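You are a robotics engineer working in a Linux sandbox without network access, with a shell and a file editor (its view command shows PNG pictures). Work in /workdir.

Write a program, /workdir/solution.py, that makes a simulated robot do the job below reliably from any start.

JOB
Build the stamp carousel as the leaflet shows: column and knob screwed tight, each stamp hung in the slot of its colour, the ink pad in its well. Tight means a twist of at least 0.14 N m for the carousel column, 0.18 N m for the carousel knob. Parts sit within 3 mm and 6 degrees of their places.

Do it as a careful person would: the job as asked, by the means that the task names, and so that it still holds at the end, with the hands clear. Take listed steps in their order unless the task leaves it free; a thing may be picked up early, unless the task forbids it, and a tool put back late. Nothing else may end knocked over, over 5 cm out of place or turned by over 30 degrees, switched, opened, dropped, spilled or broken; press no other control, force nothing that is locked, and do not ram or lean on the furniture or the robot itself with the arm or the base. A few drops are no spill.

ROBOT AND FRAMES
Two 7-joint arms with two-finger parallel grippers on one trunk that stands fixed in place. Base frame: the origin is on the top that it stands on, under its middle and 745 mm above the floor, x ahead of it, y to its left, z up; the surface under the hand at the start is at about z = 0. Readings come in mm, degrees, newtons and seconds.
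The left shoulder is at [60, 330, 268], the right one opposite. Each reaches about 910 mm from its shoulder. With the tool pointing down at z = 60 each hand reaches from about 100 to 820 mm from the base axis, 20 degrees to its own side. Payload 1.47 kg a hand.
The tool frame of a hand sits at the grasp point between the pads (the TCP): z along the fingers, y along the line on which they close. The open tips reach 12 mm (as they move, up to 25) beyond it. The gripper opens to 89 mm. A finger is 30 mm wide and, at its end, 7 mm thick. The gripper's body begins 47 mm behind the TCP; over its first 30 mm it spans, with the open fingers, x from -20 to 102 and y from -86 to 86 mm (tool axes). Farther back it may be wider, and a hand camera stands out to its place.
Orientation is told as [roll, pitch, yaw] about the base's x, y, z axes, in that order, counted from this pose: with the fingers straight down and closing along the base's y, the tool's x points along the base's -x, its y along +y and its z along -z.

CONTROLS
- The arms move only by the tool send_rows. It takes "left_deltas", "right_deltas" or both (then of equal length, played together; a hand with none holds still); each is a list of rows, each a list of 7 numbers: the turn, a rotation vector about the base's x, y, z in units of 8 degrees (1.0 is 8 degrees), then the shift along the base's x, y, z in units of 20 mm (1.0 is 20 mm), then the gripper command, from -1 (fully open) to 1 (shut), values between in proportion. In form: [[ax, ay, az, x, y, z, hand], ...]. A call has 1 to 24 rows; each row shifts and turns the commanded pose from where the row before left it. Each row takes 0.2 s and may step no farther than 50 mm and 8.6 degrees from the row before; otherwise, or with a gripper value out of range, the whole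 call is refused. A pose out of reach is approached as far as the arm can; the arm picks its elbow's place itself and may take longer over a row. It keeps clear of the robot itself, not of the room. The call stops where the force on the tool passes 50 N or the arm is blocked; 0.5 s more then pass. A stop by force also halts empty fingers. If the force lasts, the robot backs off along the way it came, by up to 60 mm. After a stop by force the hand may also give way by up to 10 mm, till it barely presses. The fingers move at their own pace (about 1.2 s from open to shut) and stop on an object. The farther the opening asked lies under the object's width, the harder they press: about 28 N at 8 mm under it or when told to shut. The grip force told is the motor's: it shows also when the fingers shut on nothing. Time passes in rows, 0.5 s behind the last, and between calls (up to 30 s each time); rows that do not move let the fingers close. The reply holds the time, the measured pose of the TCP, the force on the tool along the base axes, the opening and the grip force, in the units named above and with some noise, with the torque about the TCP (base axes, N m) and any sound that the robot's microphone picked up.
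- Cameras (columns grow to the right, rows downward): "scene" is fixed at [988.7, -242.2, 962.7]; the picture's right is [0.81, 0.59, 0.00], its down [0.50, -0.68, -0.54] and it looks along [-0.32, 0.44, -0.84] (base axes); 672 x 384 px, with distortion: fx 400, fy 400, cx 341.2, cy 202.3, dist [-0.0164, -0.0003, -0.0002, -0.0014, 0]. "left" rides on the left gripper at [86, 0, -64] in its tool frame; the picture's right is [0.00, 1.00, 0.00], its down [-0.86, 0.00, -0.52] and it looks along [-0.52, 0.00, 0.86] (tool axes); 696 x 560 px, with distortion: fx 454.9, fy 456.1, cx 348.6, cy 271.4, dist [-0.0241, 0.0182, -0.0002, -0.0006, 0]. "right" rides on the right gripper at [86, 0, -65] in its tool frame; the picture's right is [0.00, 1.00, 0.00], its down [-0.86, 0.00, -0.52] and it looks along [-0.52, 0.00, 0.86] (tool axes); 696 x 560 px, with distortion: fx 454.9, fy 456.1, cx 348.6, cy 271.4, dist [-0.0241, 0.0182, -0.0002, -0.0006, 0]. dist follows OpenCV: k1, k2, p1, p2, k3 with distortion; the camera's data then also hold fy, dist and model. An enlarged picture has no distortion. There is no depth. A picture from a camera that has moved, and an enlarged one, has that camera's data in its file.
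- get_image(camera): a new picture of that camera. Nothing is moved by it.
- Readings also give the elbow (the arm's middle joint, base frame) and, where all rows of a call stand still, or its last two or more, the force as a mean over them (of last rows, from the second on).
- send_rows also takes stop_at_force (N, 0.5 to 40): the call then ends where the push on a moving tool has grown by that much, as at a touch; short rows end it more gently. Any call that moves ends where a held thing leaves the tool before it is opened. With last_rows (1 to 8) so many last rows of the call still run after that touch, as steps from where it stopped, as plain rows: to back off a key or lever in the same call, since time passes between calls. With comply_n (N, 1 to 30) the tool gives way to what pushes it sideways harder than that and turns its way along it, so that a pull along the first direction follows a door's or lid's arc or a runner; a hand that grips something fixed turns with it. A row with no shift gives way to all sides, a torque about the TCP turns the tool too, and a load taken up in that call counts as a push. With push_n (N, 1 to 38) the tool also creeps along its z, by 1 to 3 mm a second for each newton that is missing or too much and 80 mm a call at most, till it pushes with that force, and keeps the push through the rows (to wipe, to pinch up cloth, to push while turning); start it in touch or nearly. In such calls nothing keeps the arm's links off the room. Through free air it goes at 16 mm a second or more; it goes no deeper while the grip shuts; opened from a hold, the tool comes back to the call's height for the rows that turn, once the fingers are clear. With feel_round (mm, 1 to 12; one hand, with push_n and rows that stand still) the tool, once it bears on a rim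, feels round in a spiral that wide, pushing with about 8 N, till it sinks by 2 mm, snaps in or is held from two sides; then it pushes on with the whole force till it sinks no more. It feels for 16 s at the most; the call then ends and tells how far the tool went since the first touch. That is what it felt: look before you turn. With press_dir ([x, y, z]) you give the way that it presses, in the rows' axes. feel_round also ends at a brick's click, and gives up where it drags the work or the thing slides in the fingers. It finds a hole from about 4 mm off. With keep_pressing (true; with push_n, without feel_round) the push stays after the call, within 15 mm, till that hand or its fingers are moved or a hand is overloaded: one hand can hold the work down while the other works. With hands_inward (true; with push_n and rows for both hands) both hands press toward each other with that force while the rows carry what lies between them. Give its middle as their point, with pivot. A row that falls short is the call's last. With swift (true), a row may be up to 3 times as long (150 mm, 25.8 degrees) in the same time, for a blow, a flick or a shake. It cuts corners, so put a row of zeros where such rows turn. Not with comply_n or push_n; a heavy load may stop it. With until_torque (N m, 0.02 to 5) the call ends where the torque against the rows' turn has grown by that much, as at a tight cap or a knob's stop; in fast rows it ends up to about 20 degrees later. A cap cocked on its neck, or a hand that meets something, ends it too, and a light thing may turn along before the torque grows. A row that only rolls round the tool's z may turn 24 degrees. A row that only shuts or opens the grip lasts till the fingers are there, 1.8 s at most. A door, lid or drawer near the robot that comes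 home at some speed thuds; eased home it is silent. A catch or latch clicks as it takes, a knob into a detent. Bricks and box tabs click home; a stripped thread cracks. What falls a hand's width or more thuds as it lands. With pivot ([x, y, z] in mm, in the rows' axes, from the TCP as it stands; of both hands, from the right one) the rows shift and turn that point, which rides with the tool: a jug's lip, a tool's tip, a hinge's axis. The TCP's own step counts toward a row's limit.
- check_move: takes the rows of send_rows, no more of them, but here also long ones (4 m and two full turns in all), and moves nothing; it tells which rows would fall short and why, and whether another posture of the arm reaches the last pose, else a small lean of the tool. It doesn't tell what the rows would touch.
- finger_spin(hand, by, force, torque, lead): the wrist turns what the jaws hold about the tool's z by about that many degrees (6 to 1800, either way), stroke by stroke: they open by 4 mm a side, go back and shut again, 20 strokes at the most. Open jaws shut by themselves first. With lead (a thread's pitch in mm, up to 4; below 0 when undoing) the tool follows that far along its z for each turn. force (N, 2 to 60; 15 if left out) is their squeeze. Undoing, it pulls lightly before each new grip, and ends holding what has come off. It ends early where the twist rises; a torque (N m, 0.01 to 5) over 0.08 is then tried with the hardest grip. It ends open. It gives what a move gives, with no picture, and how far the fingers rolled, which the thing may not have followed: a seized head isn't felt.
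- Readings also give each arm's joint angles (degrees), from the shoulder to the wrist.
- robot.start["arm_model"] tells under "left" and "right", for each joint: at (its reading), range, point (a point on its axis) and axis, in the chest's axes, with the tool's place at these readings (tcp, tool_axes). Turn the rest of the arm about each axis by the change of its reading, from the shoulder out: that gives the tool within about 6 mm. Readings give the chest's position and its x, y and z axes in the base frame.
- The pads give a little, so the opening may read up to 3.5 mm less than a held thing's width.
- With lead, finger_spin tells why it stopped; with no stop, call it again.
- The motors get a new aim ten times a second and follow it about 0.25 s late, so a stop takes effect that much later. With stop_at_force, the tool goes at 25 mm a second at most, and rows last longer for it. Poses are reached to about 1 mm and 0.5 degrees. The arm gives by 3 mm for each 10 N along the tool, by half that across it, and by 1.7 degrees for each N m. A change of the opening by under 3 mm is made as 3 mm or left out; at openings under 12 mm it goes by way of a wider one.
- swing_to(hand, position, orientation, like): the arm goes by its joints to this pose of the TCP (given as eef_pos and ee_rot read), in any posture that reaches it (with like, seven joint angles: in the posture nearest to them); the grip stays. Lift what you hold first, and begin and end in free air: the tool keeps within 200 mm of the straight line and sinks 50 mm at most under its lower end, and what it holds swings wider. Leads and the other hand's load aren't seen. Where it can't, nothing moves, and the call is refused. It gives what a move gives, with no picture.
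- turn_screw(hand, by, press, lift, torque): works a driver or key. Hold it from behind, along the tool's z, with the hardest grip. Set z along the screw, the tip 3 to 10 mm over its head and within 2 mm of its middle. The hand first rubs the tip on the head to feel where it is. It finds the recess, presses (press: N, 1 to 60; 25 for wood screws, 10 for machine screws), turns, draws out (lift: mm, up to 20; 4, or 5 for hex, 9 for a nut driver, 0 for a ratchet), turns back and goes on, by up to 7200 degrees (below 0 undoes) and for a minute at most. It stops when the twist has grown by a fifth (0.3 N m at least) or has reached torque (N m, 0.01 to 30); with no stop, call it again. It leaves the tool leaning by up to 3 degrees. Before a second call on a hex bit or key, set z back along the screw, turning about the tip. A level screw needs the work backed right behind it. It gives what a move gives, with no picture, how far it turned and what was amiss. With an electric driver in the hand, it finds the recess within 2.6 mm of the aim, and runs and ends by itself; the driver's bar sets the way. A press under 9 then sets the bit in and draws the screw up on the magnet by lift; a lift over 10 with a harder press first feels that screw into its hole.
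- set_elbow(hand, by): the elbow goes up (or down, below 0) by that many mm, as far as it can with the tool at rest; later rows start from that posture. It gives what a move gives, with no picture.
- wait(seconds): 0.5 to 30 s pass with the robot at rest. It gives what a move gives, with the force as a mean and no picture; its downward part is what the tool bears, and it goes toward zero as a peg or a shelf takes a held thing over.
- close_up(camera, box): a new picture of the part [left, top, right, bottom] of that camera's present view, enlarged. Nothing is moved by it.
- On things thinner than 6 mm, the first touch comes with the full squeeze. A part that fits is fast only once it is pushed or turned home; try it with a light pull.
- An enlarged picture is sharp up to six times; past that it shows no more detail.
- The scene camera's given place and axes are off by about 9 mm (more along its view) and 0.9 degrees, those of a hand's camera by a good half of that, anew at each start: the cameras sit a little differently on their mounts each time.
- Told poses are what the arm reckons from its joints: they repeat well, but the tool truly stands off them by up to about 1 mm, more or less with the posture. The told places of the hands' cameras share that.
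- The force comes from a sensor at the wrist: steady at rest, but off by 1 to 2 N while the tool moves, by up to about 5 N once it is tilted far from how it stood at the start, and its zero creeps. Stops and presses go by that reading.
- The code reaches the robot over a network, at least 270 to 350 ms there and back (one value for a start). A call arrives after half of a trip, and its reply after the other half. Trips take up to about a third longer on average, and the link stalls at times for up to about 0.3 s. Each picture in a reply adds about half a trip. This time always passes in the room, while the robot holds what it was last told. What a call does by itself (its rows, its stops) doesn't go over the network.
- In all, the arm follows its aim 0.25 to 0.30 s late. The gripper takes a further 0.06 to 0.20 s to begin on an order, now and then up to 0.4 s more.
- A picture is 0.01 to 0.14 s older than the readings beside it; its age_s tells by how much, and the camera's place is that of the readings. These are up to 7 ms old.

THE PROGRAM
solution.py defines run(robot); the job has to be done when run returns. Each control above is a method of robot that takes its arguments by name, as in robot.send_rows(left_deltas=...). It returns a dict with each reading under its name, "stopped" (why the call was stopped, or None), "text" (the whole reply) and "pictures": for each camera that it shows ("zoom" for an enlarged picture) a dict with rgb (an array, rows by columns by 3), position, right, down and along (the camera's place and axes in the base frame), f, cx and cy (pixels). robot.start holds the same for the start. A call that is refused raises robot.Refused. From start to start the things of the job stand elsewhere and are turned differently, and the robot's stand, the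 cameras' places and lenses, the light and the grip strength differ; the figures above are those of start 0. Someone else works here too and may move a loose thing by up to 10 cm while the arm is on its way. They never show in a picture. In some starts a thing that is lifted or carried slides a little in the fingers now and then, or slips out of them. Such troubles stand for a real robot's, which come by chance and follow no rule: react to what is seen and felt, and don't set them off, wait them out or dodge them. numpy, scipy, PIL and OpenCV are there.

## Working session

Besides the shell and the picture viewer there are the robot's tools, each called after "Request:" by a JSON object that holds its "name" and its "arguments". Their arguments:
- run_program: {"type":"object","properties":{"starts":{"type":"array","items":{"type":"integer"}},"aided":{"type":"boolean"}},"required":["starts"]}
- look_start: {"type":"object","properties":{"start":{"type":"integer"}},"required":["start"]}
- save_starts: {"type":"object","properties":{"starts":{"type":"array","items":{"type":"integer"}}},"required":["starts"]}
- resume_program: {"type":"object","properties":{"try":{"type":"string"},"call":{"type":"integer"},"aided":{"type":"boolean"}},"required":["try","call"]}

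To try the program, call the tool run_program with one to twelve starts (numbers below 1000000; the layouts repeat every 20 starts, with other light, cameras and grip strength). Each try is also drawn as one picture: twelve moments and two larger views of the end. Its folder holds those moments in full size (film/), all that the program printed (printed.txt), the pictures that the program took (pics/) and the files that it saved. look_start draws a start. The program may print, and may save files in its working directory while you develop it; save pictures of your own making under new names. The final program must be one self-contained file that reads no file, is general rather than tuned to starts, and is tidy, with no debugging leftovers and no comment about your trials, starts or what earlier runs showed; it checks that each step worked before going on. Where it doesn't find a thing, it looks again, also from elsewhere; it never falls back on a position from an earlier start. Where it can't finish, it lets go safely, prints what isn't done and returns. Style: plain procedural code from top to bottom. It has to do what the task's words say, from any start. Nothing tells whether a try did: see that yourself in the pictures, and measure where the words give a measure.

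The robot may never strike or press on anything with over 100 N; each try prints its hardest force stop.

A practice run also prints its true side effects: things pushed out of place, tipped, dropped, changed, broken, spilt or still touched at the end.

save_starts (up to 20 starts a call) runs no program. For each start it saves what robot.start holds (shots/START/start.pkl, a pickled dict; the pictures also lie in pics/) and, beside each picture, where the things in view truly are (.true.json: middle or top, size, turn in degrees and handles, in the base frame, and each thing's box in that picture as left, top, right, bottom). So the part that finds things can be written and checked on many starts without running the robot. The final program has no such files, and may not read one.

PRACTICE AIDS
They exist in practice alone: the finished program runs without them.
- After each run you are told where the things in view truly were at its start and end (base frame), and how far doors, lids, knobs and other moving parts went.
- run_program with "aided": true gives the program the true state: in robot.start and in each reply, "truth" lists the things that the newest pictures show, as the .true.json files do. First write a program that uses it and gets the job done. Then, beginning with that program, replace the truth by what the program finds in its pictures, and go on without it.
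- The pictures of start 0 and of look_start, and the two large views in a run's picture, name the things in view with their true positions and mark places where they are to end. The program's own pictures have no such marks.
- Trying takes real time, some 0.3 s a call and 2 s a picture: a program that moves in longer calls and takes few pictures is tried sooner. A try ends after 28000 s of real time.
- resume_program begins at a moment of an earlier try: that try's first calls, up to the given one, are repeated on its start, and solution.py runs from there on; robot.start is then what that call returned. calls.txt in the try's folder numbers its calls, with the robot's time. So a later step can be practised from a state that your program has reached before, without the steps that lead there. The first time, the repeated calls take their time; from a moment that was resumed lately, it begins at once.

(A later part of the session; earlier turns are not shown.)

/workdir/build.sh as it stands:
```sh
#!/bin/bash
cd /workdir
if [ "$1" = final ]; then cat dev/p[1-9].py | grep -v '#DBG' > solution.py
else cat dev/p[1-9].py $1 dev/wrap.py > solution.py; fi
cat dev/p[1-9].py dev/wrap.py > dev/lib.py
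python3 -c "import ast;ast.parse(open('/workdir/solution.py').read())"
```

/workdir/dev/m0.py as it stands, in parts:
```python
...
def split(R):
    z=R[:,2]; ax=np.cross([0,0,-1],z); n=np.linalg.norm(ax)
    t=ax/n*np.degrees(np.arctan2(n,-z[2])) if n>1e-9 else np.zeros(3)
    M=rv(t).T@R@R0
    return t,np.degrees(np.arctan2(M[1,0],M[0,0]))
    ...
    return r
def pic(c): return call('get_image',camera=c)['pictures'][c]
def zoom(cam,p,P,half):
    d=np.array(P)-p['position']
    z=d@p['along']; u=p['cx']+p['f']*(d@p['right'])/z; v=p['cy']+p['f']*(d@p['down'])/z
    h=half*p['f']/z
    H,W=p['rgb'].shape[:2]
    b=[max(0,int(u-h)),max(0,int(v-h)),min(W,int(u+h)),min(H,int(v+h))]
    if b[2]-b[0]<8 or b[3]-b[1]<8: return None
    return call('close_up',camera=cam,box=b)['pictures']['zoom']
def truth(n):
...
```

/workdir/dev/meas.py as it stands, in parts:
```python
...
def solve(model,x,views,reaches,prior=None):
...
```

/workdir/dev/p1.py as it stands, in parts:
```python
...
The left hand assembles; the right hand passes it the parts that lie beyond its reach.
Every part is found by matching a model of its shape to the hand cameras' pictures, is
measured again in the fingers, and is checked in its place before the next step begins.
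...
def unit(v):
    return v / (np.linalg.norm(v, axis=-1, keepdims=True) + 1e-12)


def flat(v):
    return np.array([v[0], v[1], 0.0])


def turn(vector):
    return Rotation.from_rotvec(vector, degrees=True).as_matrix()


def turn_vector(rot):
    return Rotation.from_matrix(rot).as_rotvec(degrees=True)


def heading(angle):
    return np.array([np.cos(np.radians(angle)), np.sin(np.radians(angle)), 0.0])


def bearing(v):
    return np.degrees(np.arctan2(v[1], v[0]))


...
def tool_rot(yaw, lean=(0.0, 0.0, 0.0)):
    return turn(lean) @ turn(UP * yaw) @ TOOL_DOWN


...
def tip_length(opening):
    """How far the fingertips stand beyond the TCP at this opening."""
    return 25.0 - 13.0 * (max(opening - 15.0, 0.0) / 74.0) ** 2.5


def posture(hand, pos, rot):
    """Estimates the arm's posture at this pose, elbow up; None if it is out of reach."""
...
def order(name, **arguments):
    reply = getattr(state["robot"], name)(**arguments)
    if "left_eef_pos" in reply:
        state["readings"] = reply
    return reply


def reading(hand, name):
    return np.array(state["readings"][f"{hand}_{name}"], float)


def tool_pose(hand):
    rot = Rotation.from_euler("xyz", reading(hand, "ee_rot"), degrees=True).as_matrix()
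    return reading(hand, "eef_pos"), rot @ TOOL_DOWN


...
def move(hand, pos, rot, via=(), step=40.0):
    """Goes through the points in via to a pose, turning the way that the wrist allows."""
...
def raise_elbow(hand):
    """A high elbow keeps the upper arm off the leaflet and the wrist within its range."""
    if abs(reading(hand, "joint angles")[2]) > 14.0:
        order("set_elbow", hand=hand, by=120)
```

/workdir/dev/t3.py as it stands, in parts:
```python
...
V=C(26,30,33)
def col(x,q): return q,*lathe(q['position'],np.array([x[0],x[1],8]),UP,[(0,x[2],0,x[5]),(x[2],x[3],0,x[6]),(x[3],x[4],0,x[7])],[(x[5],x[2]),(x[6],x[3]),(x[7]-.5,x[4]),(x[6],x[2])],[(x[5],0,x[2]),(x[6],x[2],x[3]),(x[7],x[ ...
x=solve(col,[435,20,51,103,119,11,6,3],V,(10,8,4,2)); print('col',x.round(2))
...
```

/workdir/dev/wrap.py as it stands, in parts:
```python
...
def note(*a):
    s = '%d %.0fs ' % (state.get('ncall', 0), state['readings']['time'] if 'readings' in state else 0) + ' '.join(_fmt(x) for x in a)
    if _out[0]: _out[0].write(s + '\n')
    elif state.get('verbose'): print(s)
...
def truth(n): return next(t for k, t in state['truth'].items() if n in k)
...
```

```bash
cd /workdir; cat > dev/p2.py <<'EOF'
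# ---------------------------------------------------------------- pictures

CAMERA_ON_TOOL = np.array([86.0, 0.0, -64.0])
WOOD = np.array([150.0, 120.0, 80.0])  # pictures are balanced so that the table shows this colour


def make_view(hand, picture):
    """A picture without distortion, with what is needed to project into it."""
    lens = np.array([[picture["f"], 0.0, picture["cx"]],
                     [0.0, picture.get("fy", picture["f"]), picture["cy"]], [0.0, 0.0, 1.0]])
    rgb = picture["rgb"].astype(np.float32)
    if picture.get("dist") is not None:
        maps = cv2.initUndistortRectifyMap(lens, np.array(picture["dist"], float), None, lens,
                                           rgb.shape[1::-1], cv2.CV_32FC1)
        rgb = cv2.remap(rgb, *maps, cv2.INTER_LINEAR, borderMode=cv2.BORDER_REPLICATE)
        state["lens"] = lens, rgb.shape[1::-1]
    if hand not in state["gain"]:
        state["gain"][hand] = white_balance(rgb)
    return {"hand": hand, "rgb": rgb * state["gain"][hand], "lens": lens,
            "place": np.array(picture["position"], float),
            "axes": np.array([picture["right"], picture["down"], picture["along"]], float),
            "tool": tool_pose(hand), "opening": float(reading(hand, "opening"))}


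def white_balance(rgb):
    """The gains that give the wood, which fills most of the picture, its usual colour."""
    pixels = cv2.blur(rgb[:rgb.shape[0] * 3 // 5], (5, 5))[::4, ::4].reshape(-1, 3) + 1.0
    pixels = pixels[pixels.sum(1) > np.percentile(pixels.sum(1), 55)]
    return (WOOD / np.median(pixels, axis=0)).astype(np.float32)


def camera_of(view):
    """The camera's place and axes, corrected for how it sits on its mount."""
    offset, twist = np.split(state["mount"][view["hand"]], 2)
    return view["place"] + offset @ view["axes"], turn(twist).T @ view["axes"]


def project(view, points):
    place, axes = camera_of(view)
    seen = (points - place) @ axes.T @ view["lens"].T
    return seen[..., :2] / np.maximum(seen[..., 2:], 1.0)


def sight_line(view, pixel):
    place, axes = camera_of(view)
    return place, unit(np.linalg.solve(view["lens"], [*pixel, 1.0]) @ axes)


def point_at_height(view, pixel, height):
    place, direction = sight_line(view, pixel)
    return place + direction * (height - place[2]) / min(direction[2], -0.05)


def pixel_size(view, point):
    place, axes = camera_of(view)
    return max((point - place) @ axes[2], 20.0) / view["lens"][0, 0]


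def in_picture(view, pixels, margin=3.0):
    return ((pixels >= margin) & (pixels < np.array(view["rgb"].shape[1::-1]) - 1 - margin)).all(-1)


def look(hand, point=None, half=None):
    """Takes a picture with the hand's camera, enlarged round a point if one is given."""
    if point is not None:
        pos, rot = tool_pose(hand)
        lens, size = state["lens"]
        now = {"hand": hand, "lens": lens, "place": pos + rot @ CAMERA_ON_TOOL,
               "axes": np.array([[0, 1, 0], [-0.8556, 0, -0.5176], [-0.5176, 0, 0.8556]]) @ rot.T}
        radius = np.clip(half / pixel_size(now, point), 47.0, None)
        if radius < 0.45 * size[1]:
            middle = np.clip(project(now, point), radius, np.array(size) - radius)
            box = [int(v) for v in (*(middle - radius), *(middle + radius))]
            return make_view(hand, order("close_up", camera=hand, box=box)["pictures"]["zoom"])
    return make_view(hand, order("get_image", camera=hand)["pictures"][hand])


# ---------------------------------------------------------------- the parts' edges

def rectangle(middle, half):
    return middle + half * np.array([[-1, -1], [1, -1], [1, 1], [-1, 1]])


def polygon_edges(corners, height, spacing, eye=None):
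    """Points and directions along a level polygon; with an eye, only on its sides that face away."""
    points, directions = [np.zeros((0, 3))], [np.zeros((0, 3))]
    for a, b in zip(corners, np.roll(corners, -1, axis=0)):
        side = flat(b - a)
        if eye is None or np.cross(side, flat(eye[:2] - a))[2] > 0:
            count = max(2, int(np.linalg.norm(side) / spacing))
            points.append([*a, height] + np.linspace(0, 1, count + 2)[1:-1, None] * side)
            directions.append(np.tile(unit(side), (count, 1)))
    return np.vstack(points), np.vstack(directions)


def tube_edges(tubes, eye, spacing):
    """Points and directions along the rims and the side outlines of stacked tubes."""
    points, directions = [], []
    rims = {(z, r) for low, high, inner, outer in tubes for z in (low, high) for r in (inner, outer)}
    for height, radius in sorted(rims):
        if radius > 0:
            angles = np.linspace(0, 2 * np.pi, max(16, int(6.3 * radius / spacing)), endpoint=False)
            x, y = np.cos(angles), np.sin(angles)
            points.append(np.c_[radius * x, radius * y, np.full(len(x), height)])
            directions.append(np.c_[-y, x, 0 * x])
    steep = np.hypot(*eye[:2]) / np.linalg.norm(eye)
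    for low, high, _, radius in tubes:
        heights = np.linspace(low, high, max(2, int(steep * (high - low) / spacing)) + 2)[1:-1]
        spread = np.degrees(np.arccos(min(radius / (np.hypot(*eye[:2]) + 1e-6), 1.0)))
        for side in (-spread, spread):
            points.append(radius * heading(bearing(eye) + side) + heights[:, None] * UP)
            directions.append(np.tile(UP, (len(heights), 1)))
    return np.vstack(points), np.vstack(directions)


def wheel_patch(slot):
    corners = np.array([[19.8, -6.7], [44.4, -15.3], [44.4, 15.3], [19.8, 6.7]])
    return corners @ turn(UP * 45.0 * slot)[:2, :2].T


def hidden_by(thing, points, eye):
    """Which points a round thing hides from the eye."""
    start = (points - thing["pos"]) @ thing["rot"]
    ray = unit(eye - points) @ thing["rot"]
    hidden = np.zeros(len(points), bool)
    reach = np.r_[np.arange(0.5, 6.0, 0.7), np.arange(6.0, 110.0, 2.0)]
    samples = start[:, None] + ray[:, None] * reach[:, None]
    radius, height = np.hypot(samples[..., 0], samples[..., 1]), samples[..., 2]
    for low, high, inner, outer in TUBES.get(thing["kind"], []):
        hidden |= ((height > low + 0.03) & (height < high - 0.03)
                   & (radius >= inner * 1.003) & (radius < outer - 0.03)).any(1)
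    return hidden


def hidden_by_fingers(view, points):
    pos, rot = view["tool"]
    ends = (points - pos) @ rot
    samples = ends[:, None] + (CAMERA_ON_TOOL - ends)[:, None] * np.linspace(0, 1, 70)[:, None]
    return ((np.abs(samples[..., 0]) < 17.0) & (samples[..., 2] < tip_length(view["opening"]) + 1.5)
            & (np.abs(np.abs(samples[..., 1]) - view["opening"] / 2 - 20.0) < 20.0)).any(1)


def visible_edges(thing, view, spacing, blockers=()):
    """Points on the thing's edges that the view should show, and their directions."""
    place = camera_of(view)[0]
    eye = (place - thing["pos"]) @ thing["rot"]
    if thing["kind"] == "base":
        edges = [polygon_edges(rectangle(0, BASE_HALF), BASE_TOP, 4 * spacing, eye),
                 polygon_edges(rectangle(WELL, WELL_HALF), BASE_TOP, 4 * spacing)]
    elif thing["kind"] == "pad":
        edges = [polygon_edges(rectangle(0, np.array([18.0, 29.0])), PAD_TOP, 2 * spacing)]
    else:
        edges = [tube_edges(TUBES[thing["kind"]], eye, spacing)]
    if thing["kind"] == "wheel":
        edges += [polygon_edges(wheel_patch(slot), PLATE_TOP, 3 * spacing) for slot in range(8)]
    points, directions = (np.vstack(part) @ thing["rot"].T for part in zip(*edges))
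    points += thing["pos"]
    hidden = hidden_by_fingers(view, points) | ~in_picture(view, project(view, points))
    for blocker in (thing, *blockers):
        hidden |= hidden_by(blocker, points, place)
    return points[~hidden], directions[~hidden]


def edge_normals(view, points, directions):
    pixels = project(view, points)
    along = unit(project(view, points + 0.1 * directions) - pixels)
    return pixels, along[:, ::-1] * [-1.0, 1.0]


# ---------------------------------------------------------------- fitting a model to pictures

def nearest_edges(view, pixels, normals, reach):
    """How far along its normal each pixel has an edge (pixels), and how clear that is (0 to 1)."""
    step = 0.5 if reach <= 5 else 1.0 if reach <= 14 else 2.0
    if step not in view:
        view[step] = cv2.GaussianBlur(view["rgb"], (0, 0), 0.4 + step)
    offsets = step * np.arange(-int(reach / step) - 3, int(reach / step) + 4)
    profile = 0.0
    for side in (-3 * step, 0.0, 3 * step):
        grid = (pixels + side * normals[:, ::-1] * [1, -1])[:, None] + offsets[:, None] * normals[:, None]
        profile = profile + cv2.remap(view[step], grid.astype(np.float32), None, cv2.INTER_LINEAR,
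                                      borderMode=cv2.BORDER_REPLICATE) / 3.0
    slope = np.linalg.norm(profile[:, 4:] - profile[:, :-4], axis=2)
    slope /= 0.5 + profile[:, 2:-2].mean(2) / 200.0
    offsets = offsets[2:-2]
    left, middle, right = slope[:, :-2], slope[:, 1:-1], slope[:, 2:]
    merit = np.sqrt(middle) * ((middle >= left) & (middle > right))
    best = np.argmax(merit * np.exp(-(offsets[1:-1] / reach) ** 2), axis=1)
    a, b, c, merit = (v[np.arange(len(best)), best] for v in (left, middle, right, merit))
    fine = np.clip(0.5 * (a - c) / np.minimum(a - 2 * b + c, -1e-6), -0.5, 0.5)
    return offsets[1:-1][best] + fine * step, np.clip((merit ** 2 - 4.0) / 12.0, 0.0, 1.0)


def fit(thing, views, reaches, pos_spread, rot_spread, frame=np.eye(3), blockers=(), calibrate=None):
    """Moves the model onto the edges in the views; returns it with the share of edges that match.

    The edges are sought ever nearer (reaches, mm). The spreads tell how far the thing may lie
    from the given pose, along the axes of frame. With calibrate, that hand's camera is fitted too.
    """
    first, thing = thing, dict(thing)
    spread = np.r_[np.ones(3) * pos_spread, np.ones(3) * rot_spread, 6.0, 6.0, 12.0, 0.7, 0.7, 0.7]
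    free = 12 if calibrate else 6
    for reach in np.repeat(reaches, 2):
        rows, misses, weights, matched = [], [], [], [np.zeros(0)]
        for view in views:
            size = pixel_size(view, thing["pos"])
            points, directions = visible_edges(thing, view, 1.3, blockers)
            if len(points) < 5:
                continue
            pixels, normals = edge_normals(view, points, directions)
            span = max(reach / size, 1.5)
            miss, clear = nearest_edges(view, pixels, normals, span)
            place, axes = camera_of(view)
            seen = (points - place) @ axes.T
            pull = np.c_[normals, -(normals * seen[:, :2]).sum(1) / seen[:, 2]]
            pull *= view["lens"][0, 0] / seen[:, 2:]
            own = float(view["hand"] == calibrate)
            rows.append(np.c_[pull @ axes @ frame,
                              np.radians(np.cross(points - thing["pos"], pull @ axes)) @ frame,
                              -own * pull, -own * np.radians(np.cross(seen, pull))][:, :free])
            misses.append(miss)
            weights.append(clear / (1.0 + (miss / (0.4 * span)) ** 2) / (1.0 + 0.3 * span) ** 2)
            matched.append((clear > 0.2) & (np.abs(miss) < max(1.0, 0.5 / size)))
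        if not rows:
            return thing, 0.0
        rows, misses, weights = np.vstack(rows), np.concatenate(misses), np.concatenate(weights)
        away = np.r_[(thing["pos"] - first["pos"]) @ frame, turn_vector(thing["rot"] @ first["rot"].T) @ frame,
                     state["mount"].get(calibrate, np.zeros(6))][:free]
        prior = 1.0 / spread[:free] ** 2
        change = np.linalg.solve(rows.T * weights @ rows + np.diag(prior), rows.T * weights @ misses - prior * away)
        thing["pos"] = thing["pos"] + frame @ change[:3]
        thing["rot"] = turn(frame @ change[3:6]) @ thing["rot"]
        if calibrate:
            state["mount"][calibrate] = state["mount"][calibrate] + change[6:]
    return thing, float(np.concatenate(matched).mean())


EOF
cat > dev/p9.py <<'EOF'
def begin(robot):
    things.clear()
    state.update(robot=robot, readings=robot.start, jaws={"left": -1.0, "right": -1.0}, gain={},
                 mount={"left": np.zeros(6), "right": np.zeros(6)})


def run(robot):
    begin(robot)
EOF
cat > dev/e5.py <<'EOF'
def viewpose(point,yaw,height,side=0.0,slant=0.4):
    R=tool_rot(yaw); return np.array(point)+R@[-86+(height+64)*slant,side,-height],R
def main():
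    L,Rr='left','right'
    for h in (L,Rr):
        p,R=tool_pose(h); move(h,[p[0],p[1],max(p[2],320)],R)
    move(Rr,np.array([520,-260,300.]),tool_rot(-270)); raise_elbow(Rr); look(Rr)
    w=np.array(truth('wheel')['centre'])
    for k,(H,s) in enumerate(((230,50),(170,-40),(230,-50))):
        move(Rr,*viewpose(w,bearing(w-SHOULDER[Rr])-50-125*k,H,s)); raise_elbow(Rr); look(Rr)
    move(Rr,np.array([430,-420,300.]),tool_rot(-200))
    move(L,np.array([540,340,330.]),tool_rot(-90)); raise_elbow(L); look(L)
    b=np.array(truth('carousel base')['centre'])
    for k in range(6):
        move(L,*viewpose(b,bearing(b-SHOULDER[L])-25-62*k,(270,190)[k%2],(60,60,-60,-60,60,-60)[k])); raise_elbow(L); look(L)
    for p,y in (((550,500,320),-270),((540,700,320),-90),((560,0,300),-90)):
        move(L,np.array(p,float),tool_rot(y)); raise_elbow(L); look(L)
    T=state['truth']
    names=['column','ring','wheel','sleeve','dish','knob','pad tin']+[n for n in T if 'office' in n and T[n]['tilt']>20]+[n for n in T if 'office' in n and T[n]['tilt']<20][:1]
    for n in names:
        t=truth(n); c=np.array(t['centre']); a=bearing(c-SHOULDER[L])
        for y in (a-45,a-315) if np.linalg.norm(flat(c-SHOULDER[L]))>600 else (a-60,a-150):
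            for slant in (0.5,0.6,0.7,0.8,1.0,1.2):
                p,R=viewpose(c,y,180-c[2],0,slant); q=posture(L,p,R)
                if q and q['stoop']<52: break
            else: continue
            move(L,p,R); raise_elbow(L); look(L,c,max(t['size'])/2+22); note('VIEW',n,slant)
EOF
./build.sh dev/e5.py
```

```text
(no output)
```

Request:
{"name": "run_program", "arguments": {"starts": [1,2,4,8,10,13,16,19], "aided": true}}

```text
start 1: the program ran to its end; ended at 217 s after 101 calls; force stops 0; side effects: none; picture: runs/008_start1/film.png
truly, at the start (base frame, mm): stamp carousel base middle [551.0, 239.0, 16.0], turned -112.0 degrees; bearing ring middle [590.0, 20.0, 21.0], turned 0.0 degrees; red office stamp middle [647.0, 710.0, 30.0], turned -154.0 degrees; orange office stamp middle [580.0, 534.0, 38.0], turned 9.0 degrees; yellow office stamp middle [546.0, 467.0, 38.0], turned 179.0 degrees; green office stamp middle [648.0, 546.0, 38.0], turned -55.0 degrees; teal office stamp middle [442.0, 528.0, 38.0], turned -84.0 degrees; blue office stamp middle [558.0, 732.0, 13.0], turned 1.0 degrees; purple office stamp middle [591.0, 611.0, 38.0], turned 78.0 degrees; pink office stamp middle [744.0, 573.0, 13.0], turned 106.0 degrees; slotted wheel middle [484.0, -109.0, 22.0], turned 15.0 degrees; spacer sleeve middle [510.0, 20.0, 16.0], turned 0.0 degrees; clip dish middle [657.0, -47.0, 15.0], turned -173.0 degrees; blue ink pad tin middle [426.0, 652.0, 18.0], turned 153.0 degrees; carousel column middle [435.0, 20.0, 67.0], turned 0.0 degrees; carousel knob middle [715.0, -147.0, 16.0], turned -106.0 degrees
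truly, at the end (base frame, mm): stamp carousel base middle [551.0, 239.0, 16.0], turned -112.0 degrees; bearing ring middle [590.0, 20.0, 21.0], turned 0.0 degrees; red office stamp middle [647.0, 710.0, 30.0], turned -154.0 degrees; orange office stamp middle [580.0, 534.0, 38.0], turned 9.0 degrees; yellow office stamp middle [546.0, 467.0, 38.0], turned 179.0 degrees; green office stamp middle [648.0, 546.0, 38.0], turned -55.0 degrees; teal office stamp middle [442.0, 528.0, 38.0], turned -84.0 degrees; blue office stamp middle [558.0, 732.0, 13.0], turned 1.0 degrees; purple office stamp middle [591.0, 611.0, 38.0], turned 78.0 degrees; pink office stamp middle [744.0, 573.0, 13.0], turned 106.0 degrees; slotted wheel middle [484.0, -109.0, 22.0], turned 15.0 degrees; spacer sleeve middle [510.0, 20.0, 16.0], turned 0.0 degrees; clip dish middle [657.0, -47.0, 15.0], turned -173.0 degrees; blue ink pad tin middle [426.0, 652.0, 18.0], turned 153.0 degrees; carousel column middle [435.0, 20.0, 67.0], turned 0.0 degrees; carousel knob middle [715.0, -147.0, 16.0], turned -106.0 degrees

start 2: the program ran to its end; ended at 237 s after 110 calls; force stops 0; side effects: none; picture: runs/008_start2/film.png
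truly, at the start (base frame, mm): stamp carousel base middle [553.0, 268.0, 16.0], turned 10.0 degrees; bearing ring middle [590.0, 20.0, 21.0], turned 0.0 degrees; red office stamp middle [577.0, 532.0, 38.0], turned -155.0 degrees; orange office stamp middle [705.0, 608.0, 30.0], turned 177.0 degrees; yellow office stamp middle [749.0, 525.0, 13.0], turned -89.0 degrees; green office stamp middle [437.0, 592.0, 38.0], turned -56.0 degrees; teal office stamp middle [451.0, 466.0, 38.0], turned 59.0 degrees; blue office stamp middle [584.0, 483.0, 38.0], turned -172.0 degrees; purple office stamp middle [603.0, 726.0, 13.0], turned -167.0 degrees; pink office stamp middle [711.0, 690.0, 30.0], turned -21.0 degrees; slotted wheel middle [472.0, -103.0, 22.0], turned 100.0 degrees; spacer sleeve middle [587.0, -223.0, 8.0], turned 64.0 degrees; clip dish middle [701.0, -114.0, 13.0], turned -167.0 degrees; blue ink pad tin middle [487.0, 672.0, 18.0], turned 110.0 degrees; carousel column middle [435.0, 20.0, 67.0], turned 0.0 degrees; carousel knob middle [603.0, -101.0, 24.0], turned -169.0 degrees
truly, at the end (base frame, mm): stamp carousel base middle [553.0, 268.0, 16.0], turned 10.0 degrees; bearing ring middle [590.0, 20.0, 21.0], turned 0.0 degrees; red office stamp middle [577.0, 532.0, 38.0], turned -155.0 degrees; orange office stamp middle [705.0, 608.0, 30.0], turned 177.0 degrees; yellow office stamp middle [749.0, 525.0, 13.0], turned -89.0 degrees; green office stamp middle [437.0, 592.0, 38.0], turned -56.0 degrees; teal office stamp middle [451.0, 466.0, 38.0], turned 59.0 degrees; blue office stamp middle [584.0, 483.0, 38.0], turned -172.0 degrees; purple office stamp middle [603.0, 726.0, 13.0], turned -167.0 degrees; pink office stamp middle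 [711.0, 690.0, 30.0], turned -21.0 degrees; slotted wheel middle [472.0, -103.0, 22.0], turned 100.0 degrees; spacer sleeve middle [587.0, -223.0, 8.0], turned 64.0 degrees; clip dish middle [701.0, -114.0, 13.0], turned -167.0 degrees; blue ink pad tin middle [487.0, 672.0, 18.0], turned 110.0 degrees; carousel column middle [435.0, 20.0, 67.0], turned 0.0 degrees; carousel knob middle [603.0, -101.0, 24.0], turned -169.0 degrees

start 4: the program ran to its end; ended at 202 s after 89 calls; force stops 0; side effects: none; picture: runs/008_start4/film.png
truly, at the start (base frame, mm): stamp carousel base middle [595.0, 227.0, 16.0], turned -93.0 degrees; bearing ring middle [590.0, 20.0, 21.0], turned 0.0 degrees; red office stamp middle [537.0, 714.0, 30.0], turned -34.0 degrees; orange office stamp middle [421.0, 469.0, 38.0], turned 17.0 degrees; yellow office stamp middle [674.0, 649.0, 38.0], turned -101.0 degrees; green office stamp middle [484.0, 486.0, 38.0], turned 90.0 degrees; teal office stamp middle [584.0, 556.0, 38.0], turned -173.0 degrees; blue office stamp middle [745.0, 481.0, 13.0], turned 93.0 degrees; purple office stamp middle [639.0, 508.0, 38.0], turned -9.0 degrees; pink office stamp middle [422.0, 646.0, 38.0], turned 178.0 degrees; slotted wheel middle [491.0, -135.0, 22.0], turned -12.0 degrees; spacer sleeve middle [426.0, -17.0, 16.0], turned 72.0 degrees; clip dish middle [651.0, -71.0, 15.0], turned 72.0 degrees; blue ink pad tin middle [408.0, 549.0, 18.0], turned -9.0 degrees; carousel column middle [435.0, 20.0, 67.0], turned 0.0 degrees; carousel knob middle [684.0, -242.0, 16.0], turned -42.0 degrees
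truly, at the end (base frame, mm): stamp carousel base middle [595.0, 227.0, 16.0], turned -93.0 degrees; bearing ring middle [590.0, 20.0, 21.0], turned 0.0 degrees; red office stamp middle [537.0, 714.0, 30.0], turned -34.0 degrees; orange office stamp middle [421.0, 469.0, 38.0], turned 17.0 degrees; yellow office stamp middle [674.0, 649.0, 38.0], turned -101.0 degrees; green office stamp middle [484.0, 486.0, 38.0], turned 90.0 degrees; teal office stamp middle [584.0, 556.0, 38.0], turned -173.0 degrees; blue office stamp middle [745.0, 481.0, 13.0], turned 93.0 degrees; purple office stamp middle [639.0, 508.0, 38.0], turned -9.0 degrees; pink office stamp middle [422.0, 646.0, 38.0], turned 178.0 degrees; slotted wheel middle [491.0, -135.0, 22.0], turned -12.0 degrees; spacer sleeve middle [426.0, -17.0, 16.0], turned 72.0 degrees; clip dish middle [651.0, -71.0, 15.0], turned 72.0 degrees; blue ink pad tin middle [408.0, 549.0, 18.0], turned -9.0 degrees; carousel column middle [435.0, 20.0, 67.0], turned 0.0 degrees; carousel knob middle [684.0, -242.0, 16.0], turned -42.0 degrees

start 8: the program ran to its end; ended at 264 s after 111 calls; force stops 0; side effects: none; picture: runs/008_start8/film.png
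truly, at the start (base frame, mm): stamp carousel base middle [615.0, 214.0, 16.0], turned -15.0 degrees; bearing ring middle [590.0, 20.0, 21.0], turned 0.0 degrees; red office stamp middle [512.0, 626.0, 38.0], turned -95.0 degrees; orange office stamp middle [626.0, 599.0, 38.0], turned -144.0 degrees; yellow office stamp middle [427.0, 490.0, 38.0], turned 14.0 degrees; green office stamp middle [636.0, 536.0, 38.0], turned -115.0 degrees; teal office stamp middle [412.0, 543.0, 38.0], turned 1.0 degrees; blue office stamp middle [520.0, 544.0, 38.0], turned -133.0 degrees; purple office stamp middle [733.0, 504.0, 13.0], turned 102.0 degrees; pink office stamp middle [528.0, 746.0, 13.0], turned -10.0 degrees; slotted wheel middle [475.0, -176.0, 22.0], turned -97.0 degrees; spacer sleeve middle [638.0, -29.0, 16.0], turned 72.0 degrees; clip dish middle [629.0, -86.0, 15.0], turned 91.0 degrees; blue ink pad tin middle [718.0, 633.0, 14.0], turned -164.0 degrees; carousel column middle [435.0, 20.0, 67.0], turned 0.0 degrees; carousel knob middle [686.0, -69.0, 24.0], turned 5.0 degrees
truly, at the end (base frame, mm): stamp carousel base middle [615.0, 214.0, 16.0], turned -15.0 degrees; bearing ring middle [590.0, 20.0, 21.0], turned 0.0 degrees; red office stamp middle [512.0, 626.0, 38.0], turned -95.0 degrees; orange office stamp middle [626.0, 599.0, 38.0], turned -144.0 degrees; yellow office stamp middle [427.0, 490.0, 38.0], turned 14.0 degrees; green office stamp middle [636.0, 536.0, 38.0], turned -115.0 degrees; teal office stamp middle [412.0, 543.0, 38.0], turned 1.0 degrees; blue office stamp middle [520.0, 544.0, 38.0], turned -133.0 degrees; purple office stamp middle [733.0, 504.0, 13.0], turned 102.0 degrees; pink office stamp middle [528.0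, 746.0, 13.0], turned -10.0 degrees; slotted wheel middle [475.0, -176.0, 22.0], turned -97.0 degrees; spacer sleeve middle [638.0, -29.0, 16.0], turned 72.0 degrees; clip dish middle [629.0, -86.0, 15.0], turned 91.0 degrees; blue ink pad tin middle [718.0, 633.0, 14.0], turned -164.0 degrees; carousel column middle [435.0, 20.0, 67.0], turned 0.0 degrees; carousel knob middle [686.0, -69.0, 24.0], turned 5.0 degrees

start 10: the program ran to its end; ended at 242 s after 112 calls; force stops 0; side effects: none; picture: runs/008_start10/film.png
truly, at the start (base frame, mm): stamp carousel base middle [589.0, 253.0, 16.0], turned 179.0 degrees; bearing ring middle [578.0, 23.0, 21.0], turned 3.0 degrees; red office stamp middle [582.0, 581.0, 38.0], turned 158.0 degrees; orange office stamp middle [490.0, 508.0, 38.0], turned -105.0 degrees; yellow office stamp middle [362.0, 543.0, 30.0], turned -137.0 degrees; green office stamp middle [345.0, 480.0, 13.0], turned -81.0 degrees; teal office stamp middle [749.0, 553.0, 13.0], turned 94.0 degrees; blue office stamp middle [714.0, 691.0, 30.0], turned -35.0 degrees; purple office stamp middle [601.0, 695.0, 30.0], turned -178.0 degrees; pink office stamp middle [426.0, 645.0, 38.0], turned 11.0 degrees; slotted wheel middle [505.0, -132.0, 22.0], turned -66.0 degrees; spacer sleeve middle [632.0, 3.0, 16.0], turned -149.0 degrees; clip dish middle [707.0, -152.0, 12.0], turned 68.0 degrees; blue ink pad tin middle [507.0, 686.0, 16.0], turned -170.0 degrees; carousel column middle [423.0, 16.0, 67.0], turned 3.0 degrees; carousel knob middle [668.0, -48.0, 24.0], turned 139.0 degrees
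truly, at the end (base frame, mm): stamp carousel base middle [589.0, 253.0, 16.0], turned 179.0 degrees; bearing ring middle [578.0, 23.0, 21.0], turned 3.0 degrees; red office stamp middle [582.0, 581.0, 38.0], turned 158.0 degrees; orange office stamp middle [490.0, 508.0, 38.0], turned -105.0 degrees; yellow office stamp middle [362.0, 543.0, 30.0], turned -137.0 degrees; green office stamp middle [345.0, 480.0, 13.0], turned -81.0 degrees; teal office stamp middle [749.0, 553.0, 13.0], turned 94.0 degrees; blue office stamp middle [714.0, 691.0, 30.0], turned -35.0 degrees; purple office stamp middle [601.0, 695.0, 30.0], turned -178.0 degrees; pink office stamp middle [426.0, 645.0, 38.0], turned 11.0 degrees; slotted wheel middle [505.0, -132.0, 22.0], turned -66.0 degrees; spacer sleeve middle [632.0, 3.0, 16.0], turned -149.0 degrees; clip dish middle [707.0, -152.0, 12.0], turned 68.0 degrees; blue ink pad tin middle [507.0, 686.0, 16.0], turned -170.0 degrees; carousel column middle [423.0, 16.0, 67.0], turned 3.0 degrees; carousel knob middle [668.0, -48.0, 24.0], turned 139.0 degrees

start 13: the program ran to its end; ended at 223 s after 101 calls; force stops 0; side effects: none; picture: runs/008_start13/film.png
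truly, at the start (base frame, mm): stamp carousel base middle [575.0, 268.0, 16.0], turned 91.0 degrees; bearing ring middle [590.0, 20.0, 21.0], turned 0.0 degrees; red office stamp middle [579.0, 662.0, 38.0], turned 145.0 degrees; orange office stamp middle [559.0, 491.0, 38.0], turned -13.0 degrees; yellow office stamp middle [632.0, 474.0, 38.0], turned 9.0 degrees; green office stamp middle [599.0, 579.0, 38.0], turned -58.0 degrees; teal office stamp middle [670.0, 529.0, 38.0], turned 63.0 degrees; blue office stamp middle [451.0, 660.0, 38.0], turned -131.0 degrees; purple office stamp middle [362.0, 627.0, 30.0], turned -136.0 degrees; pink office stamp middle [752.0, 628.0, 13.0], turned 85.0 degrees; slotted wheel middle [488.0, -194.0, 21.0], turned -4.0 degrees; spacer sleeve middle [609.0, -36.0, 16.0], turned -129.0 degrees; clip dish middle [630.0, -140.0, 15.0], turned 0.0 degrees; blue ink pad tin middle [424.0, 482.0, 18.0], turned 172.0 degrees; carousel column middle [435.0, 20.0, 67.0], turned 0.0 degrees; carousel knob middle [747.0, -171.0, 16.0], turned -26.0 degrees
truly, at the end (base frame, mm): stamp carousel base middle [575.0, 268.0, 16.0], turned 91.0 degrees; bearing ring middle [590.0, 20.0, 21.0], turned 0.0 degrees; red office stamp middle [579.0, 662.0, 38.0], turned 145.0 degrees; orange office stamp middle [559.0, 491.0, 38.0], turned -13.0 degrees; yellow office stamp middle [632.0, 474.0, 38.0], turned 9.0 degrees; green office stamp middle [599.0, 579.0, 38.0], turned -58.0 degrees; teal office stamp middle [670.0, 529.0, 38.0], turned 63.0 degrees; blue office stamp middle [451.0, 660.0, 38.0], turned -131.0 degrees; purple office stamp middle [362.0, 627.0, 30.0], turned -136.0 degrees; pink office stamp middle [752.0,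 628.0, 13.0], turned 85.0 degrees; slotted wheel middle [488.0, -194.0, 21.0], turned -4.0 degrees; spacer sleeve middle [609.0, -36.0, 16.0], turned -129.0 degrees; clip dish middle [630.0, -140.0, 15.0], turned 0.0 degrees; blue ink pad tin middle [424.0, 482.0, 18.0], turned 172.0 degrees; carousel column middle [435.0, 20.0, 67.0], turned 0.0 degrees; carousel knob middle [747.0, -171.0, 16.0], turned -26.0 degrees

start 16: the program ran to its end; ended at 245 s after 106 calls; force stops 0; side effects: none; picture: runs/008_start16/film.png
truly, at the start (base frame, mm): stamp carousel base middle [569.0, 228.0, 16.0], turned -156.0 degrees; bearing ring middle [590.0, 20.0, 21.0], turned 0.0 degrees; red office stamp middle [587.0, 512.0, 38.0], turned -170.0 degrees; orange office stamp middle [747.0, 530.0, 13.0], turned 105.0 degrees; yellow office stamp middle [642.0, 627.0, 38.0], turned -148.0 degrees; green office stamp middle [737.0, 465.0, 13.0], turned -55.0 degrees; teal office stamp middle [658.0, 714.0, 30.0], turned 115.0 degrees; blue office stamp middle [426.0, 517.0, 38.0], turned -112.0 degrees; purple office stamp middle [706.0, 583.0, 30.0], turned -168.0 degrees; pink office stamp middle [750.0, 647.0, 13.0], turned -104.0 degrees; slotted wheel middle [472.0, -103.0, 22.0], turned 100.0 degrees; spacer sleeve middle [475.0, 15.0, 16.0], turned -96.0 degrees; clip dish middle [618.0, -201.0, 12.0], turned 44.0 degrees; blue ink pad tin middle [487.0, 695.0, 15.0], turned 154.0 degrees; carousel column middle [435.0, 20.0, 67.0], turned 0.0 degrees; carousel knob middle [680.0, -57.0, 24.0], turned 173.0 degrees
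truly, at the end (base frame, mm): stamp carousel base middle [569.0, 228.0, 16.0], turned -156.0 degrees; bearing ring middle [590.0, 20.0, 21.0], turned 0.0 degrees; red office stamp middle [587.0, 512.0, 38.0], turned -170.0 degrees; orange office stamp middle [747.0, 530.0, 13.0], turned 105.0 degrees; yellow office stamp middle [642.0, 627.0, 38.0], turned -148.0 degrees; green office stamp middle [737.0, 465.0, 13.0], turned -55.0 degrees; teal office stamp middle [658.0, 714.0, 30.0], turned 115.0 degrees; blue office stamp middle [426.0, 517.0, 38.0], turned -112.0 degrees; purple office stamp middle [706.0, 583.0, 30.0], turned -168.0 degrees; pink office stamp middle [750.0, 647.0, 13.0], turned -104.0 degrees; slotted wheel middle [472.0, -103.0, 22.0], turned 100.0 degrees; spacer sleeve middle [475.0, 15.0, 16.0], turned -96.0 degrees; clip dish middle [618.0, -201.0, 12.0], turned 44.0 degrees; blue ink pad tin middle [487.0, 695.0, 15.0], turned 154.0 degrees; carousel column middle [435.0, 20.0, 67.0], turned 0.0 degrees; carousel knob middle [680.0, -57.0, 24.0], turned 173.0 degrees

start 19: the program ran to its end; ended at 214 s after 99 calls; force stops 0; side effects: none; picture: runs/008_start19/film.png
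truly, at the start (base frame, mm): stamp carousel base middle [559.0, 245.0, 16.0], turned -142.0 degrees; bearing ring middle [590.0, 20.0, 21.0], turned 0.0 degrees; red office stamp middle [709.0, 620.0, 30.0], turned 74.0 degrees; orange office stamp middle [715.0, 674.0, 30.0], turned -2.0 degrees; yellow office stamp middle [426.0, 562.0, 38.0], turned 68.0 degrees; green office stamp middle [456.0, 652.0, 38.0], turned 167.0 degrees; teal office stamp middle [556.0, 708.0, 30.0], turned -138.0 degrees; blue office stamp middle [575.0, 576.0, 38.0], turned 133.0 degrees; purple office stamp middle [662.0, 528.0, 38.0], turned 142.0 degrees; pink office stamp middle [714.0, 470.0, 30.0], turned 48.0 degrees; slotted wheel middle [481.0, -174.0, 22.0], turned 80.0 degrees; spacer sleeve middle [510.0, 20.0, 16.0], turned 0.0 degrees; clip dish middle [657.0, -111.0, 15.0], turned -5.0 degrees; blue ink pad tin middle [433.0, 474.0, 18.0], turned -149.0 degrees; carousel column middle [435.0, 20.0, 67.0], turned 0.0 degrees; carousel knob middle [688.0, -47.0, 24.0], turned -178.0 degrees
truly, at the end (base frame, mm): stamp carousel base middle [559.0, 245.0, 16.0], turned -142.0 degrees; bearing ring middle [590.0, 20.0, 21.0], turned 0.0 degrees; red office stamp middle [709.0, 620.0, 30.0], turned 74.0 degrees; orange office stamp middle [715.0, 674.0, 30.0], turned -2.0 degrees; yellow office stamp middle [426.0, 562.0, 38.0], turned 68.0 degrees; green office stamp middle [456.0, 652.0, 38.0], turned 167.0 degrees; teal office stamp middle [556.0, 708.0, 30.0], turned -138.0 degrees; blue office stamp middle [575.0, 576.0, 38.0], turned 133.0 degrees; purple office stamp middle [662.0, 528.0, 38.0], turned 142.0 degrees; pink office stamp middle [714.0,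 470.0, 30.0], turned 48.0 degrees; slotted wheel middle [481.0, -174.0, 22.0], turned 80.0 degrees; spacer sleeve middle [510.0, 20.0, 16.0], turned 0.0 degrees; clip dish middle [657.0, -111.0, 15.0], turned -5.0 degrees; blue ink pad tin middle [433.0, 474.0, 18.0], turned -149.0 degrees; carousel column middle [435.0, 20.0, 67.0], turned 0.0 degrees; carousel knob middle [688.0, -47.0, 24.0], turned -178.0 degrees
```

```bash
cd /workdir; for D in $(ls -d runs/* | tail -8); do echo $D $(tail -1 $D/out.txt); grep -E "CRASH|leant|stopped" $D/out.txt | cut -c1-200; done; grep -E "set_elbow" $D/out.txt | head -3 | cut -c1-200; grep -c move $D/out.txt;  grep -c set_elbow $D/out.txt
```

```text
runs/008_start1 101 216s real 178.93 cpu 0.84
runs/008_start10 112 242s real 189.91 cpu 0.97
runs/008_start13 101 223s real 177.34 cpu 0.88
runs/008_start16 106 244s real 193.20 cpu 0.92
runs/008_start19 99 213s real 172.82 cpu 0.81
runs/008_start2 110 236s real 186.71 cpu 0.95
runs/008_start4 89 202s real 165.14 cpu 0.78
runs/008_start8 111 263s real 204.13 cpu 0.90
15 36s    >> set_elbow left hand out of reach, approached as far as the arm can: row 1
18 40s    >> set_elbow left hand out of reach, approached as far as the arm can: row 1
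21 44s    >> set_elbow left hand out of reach, approached as far as the arm can: row 1
37
22
```

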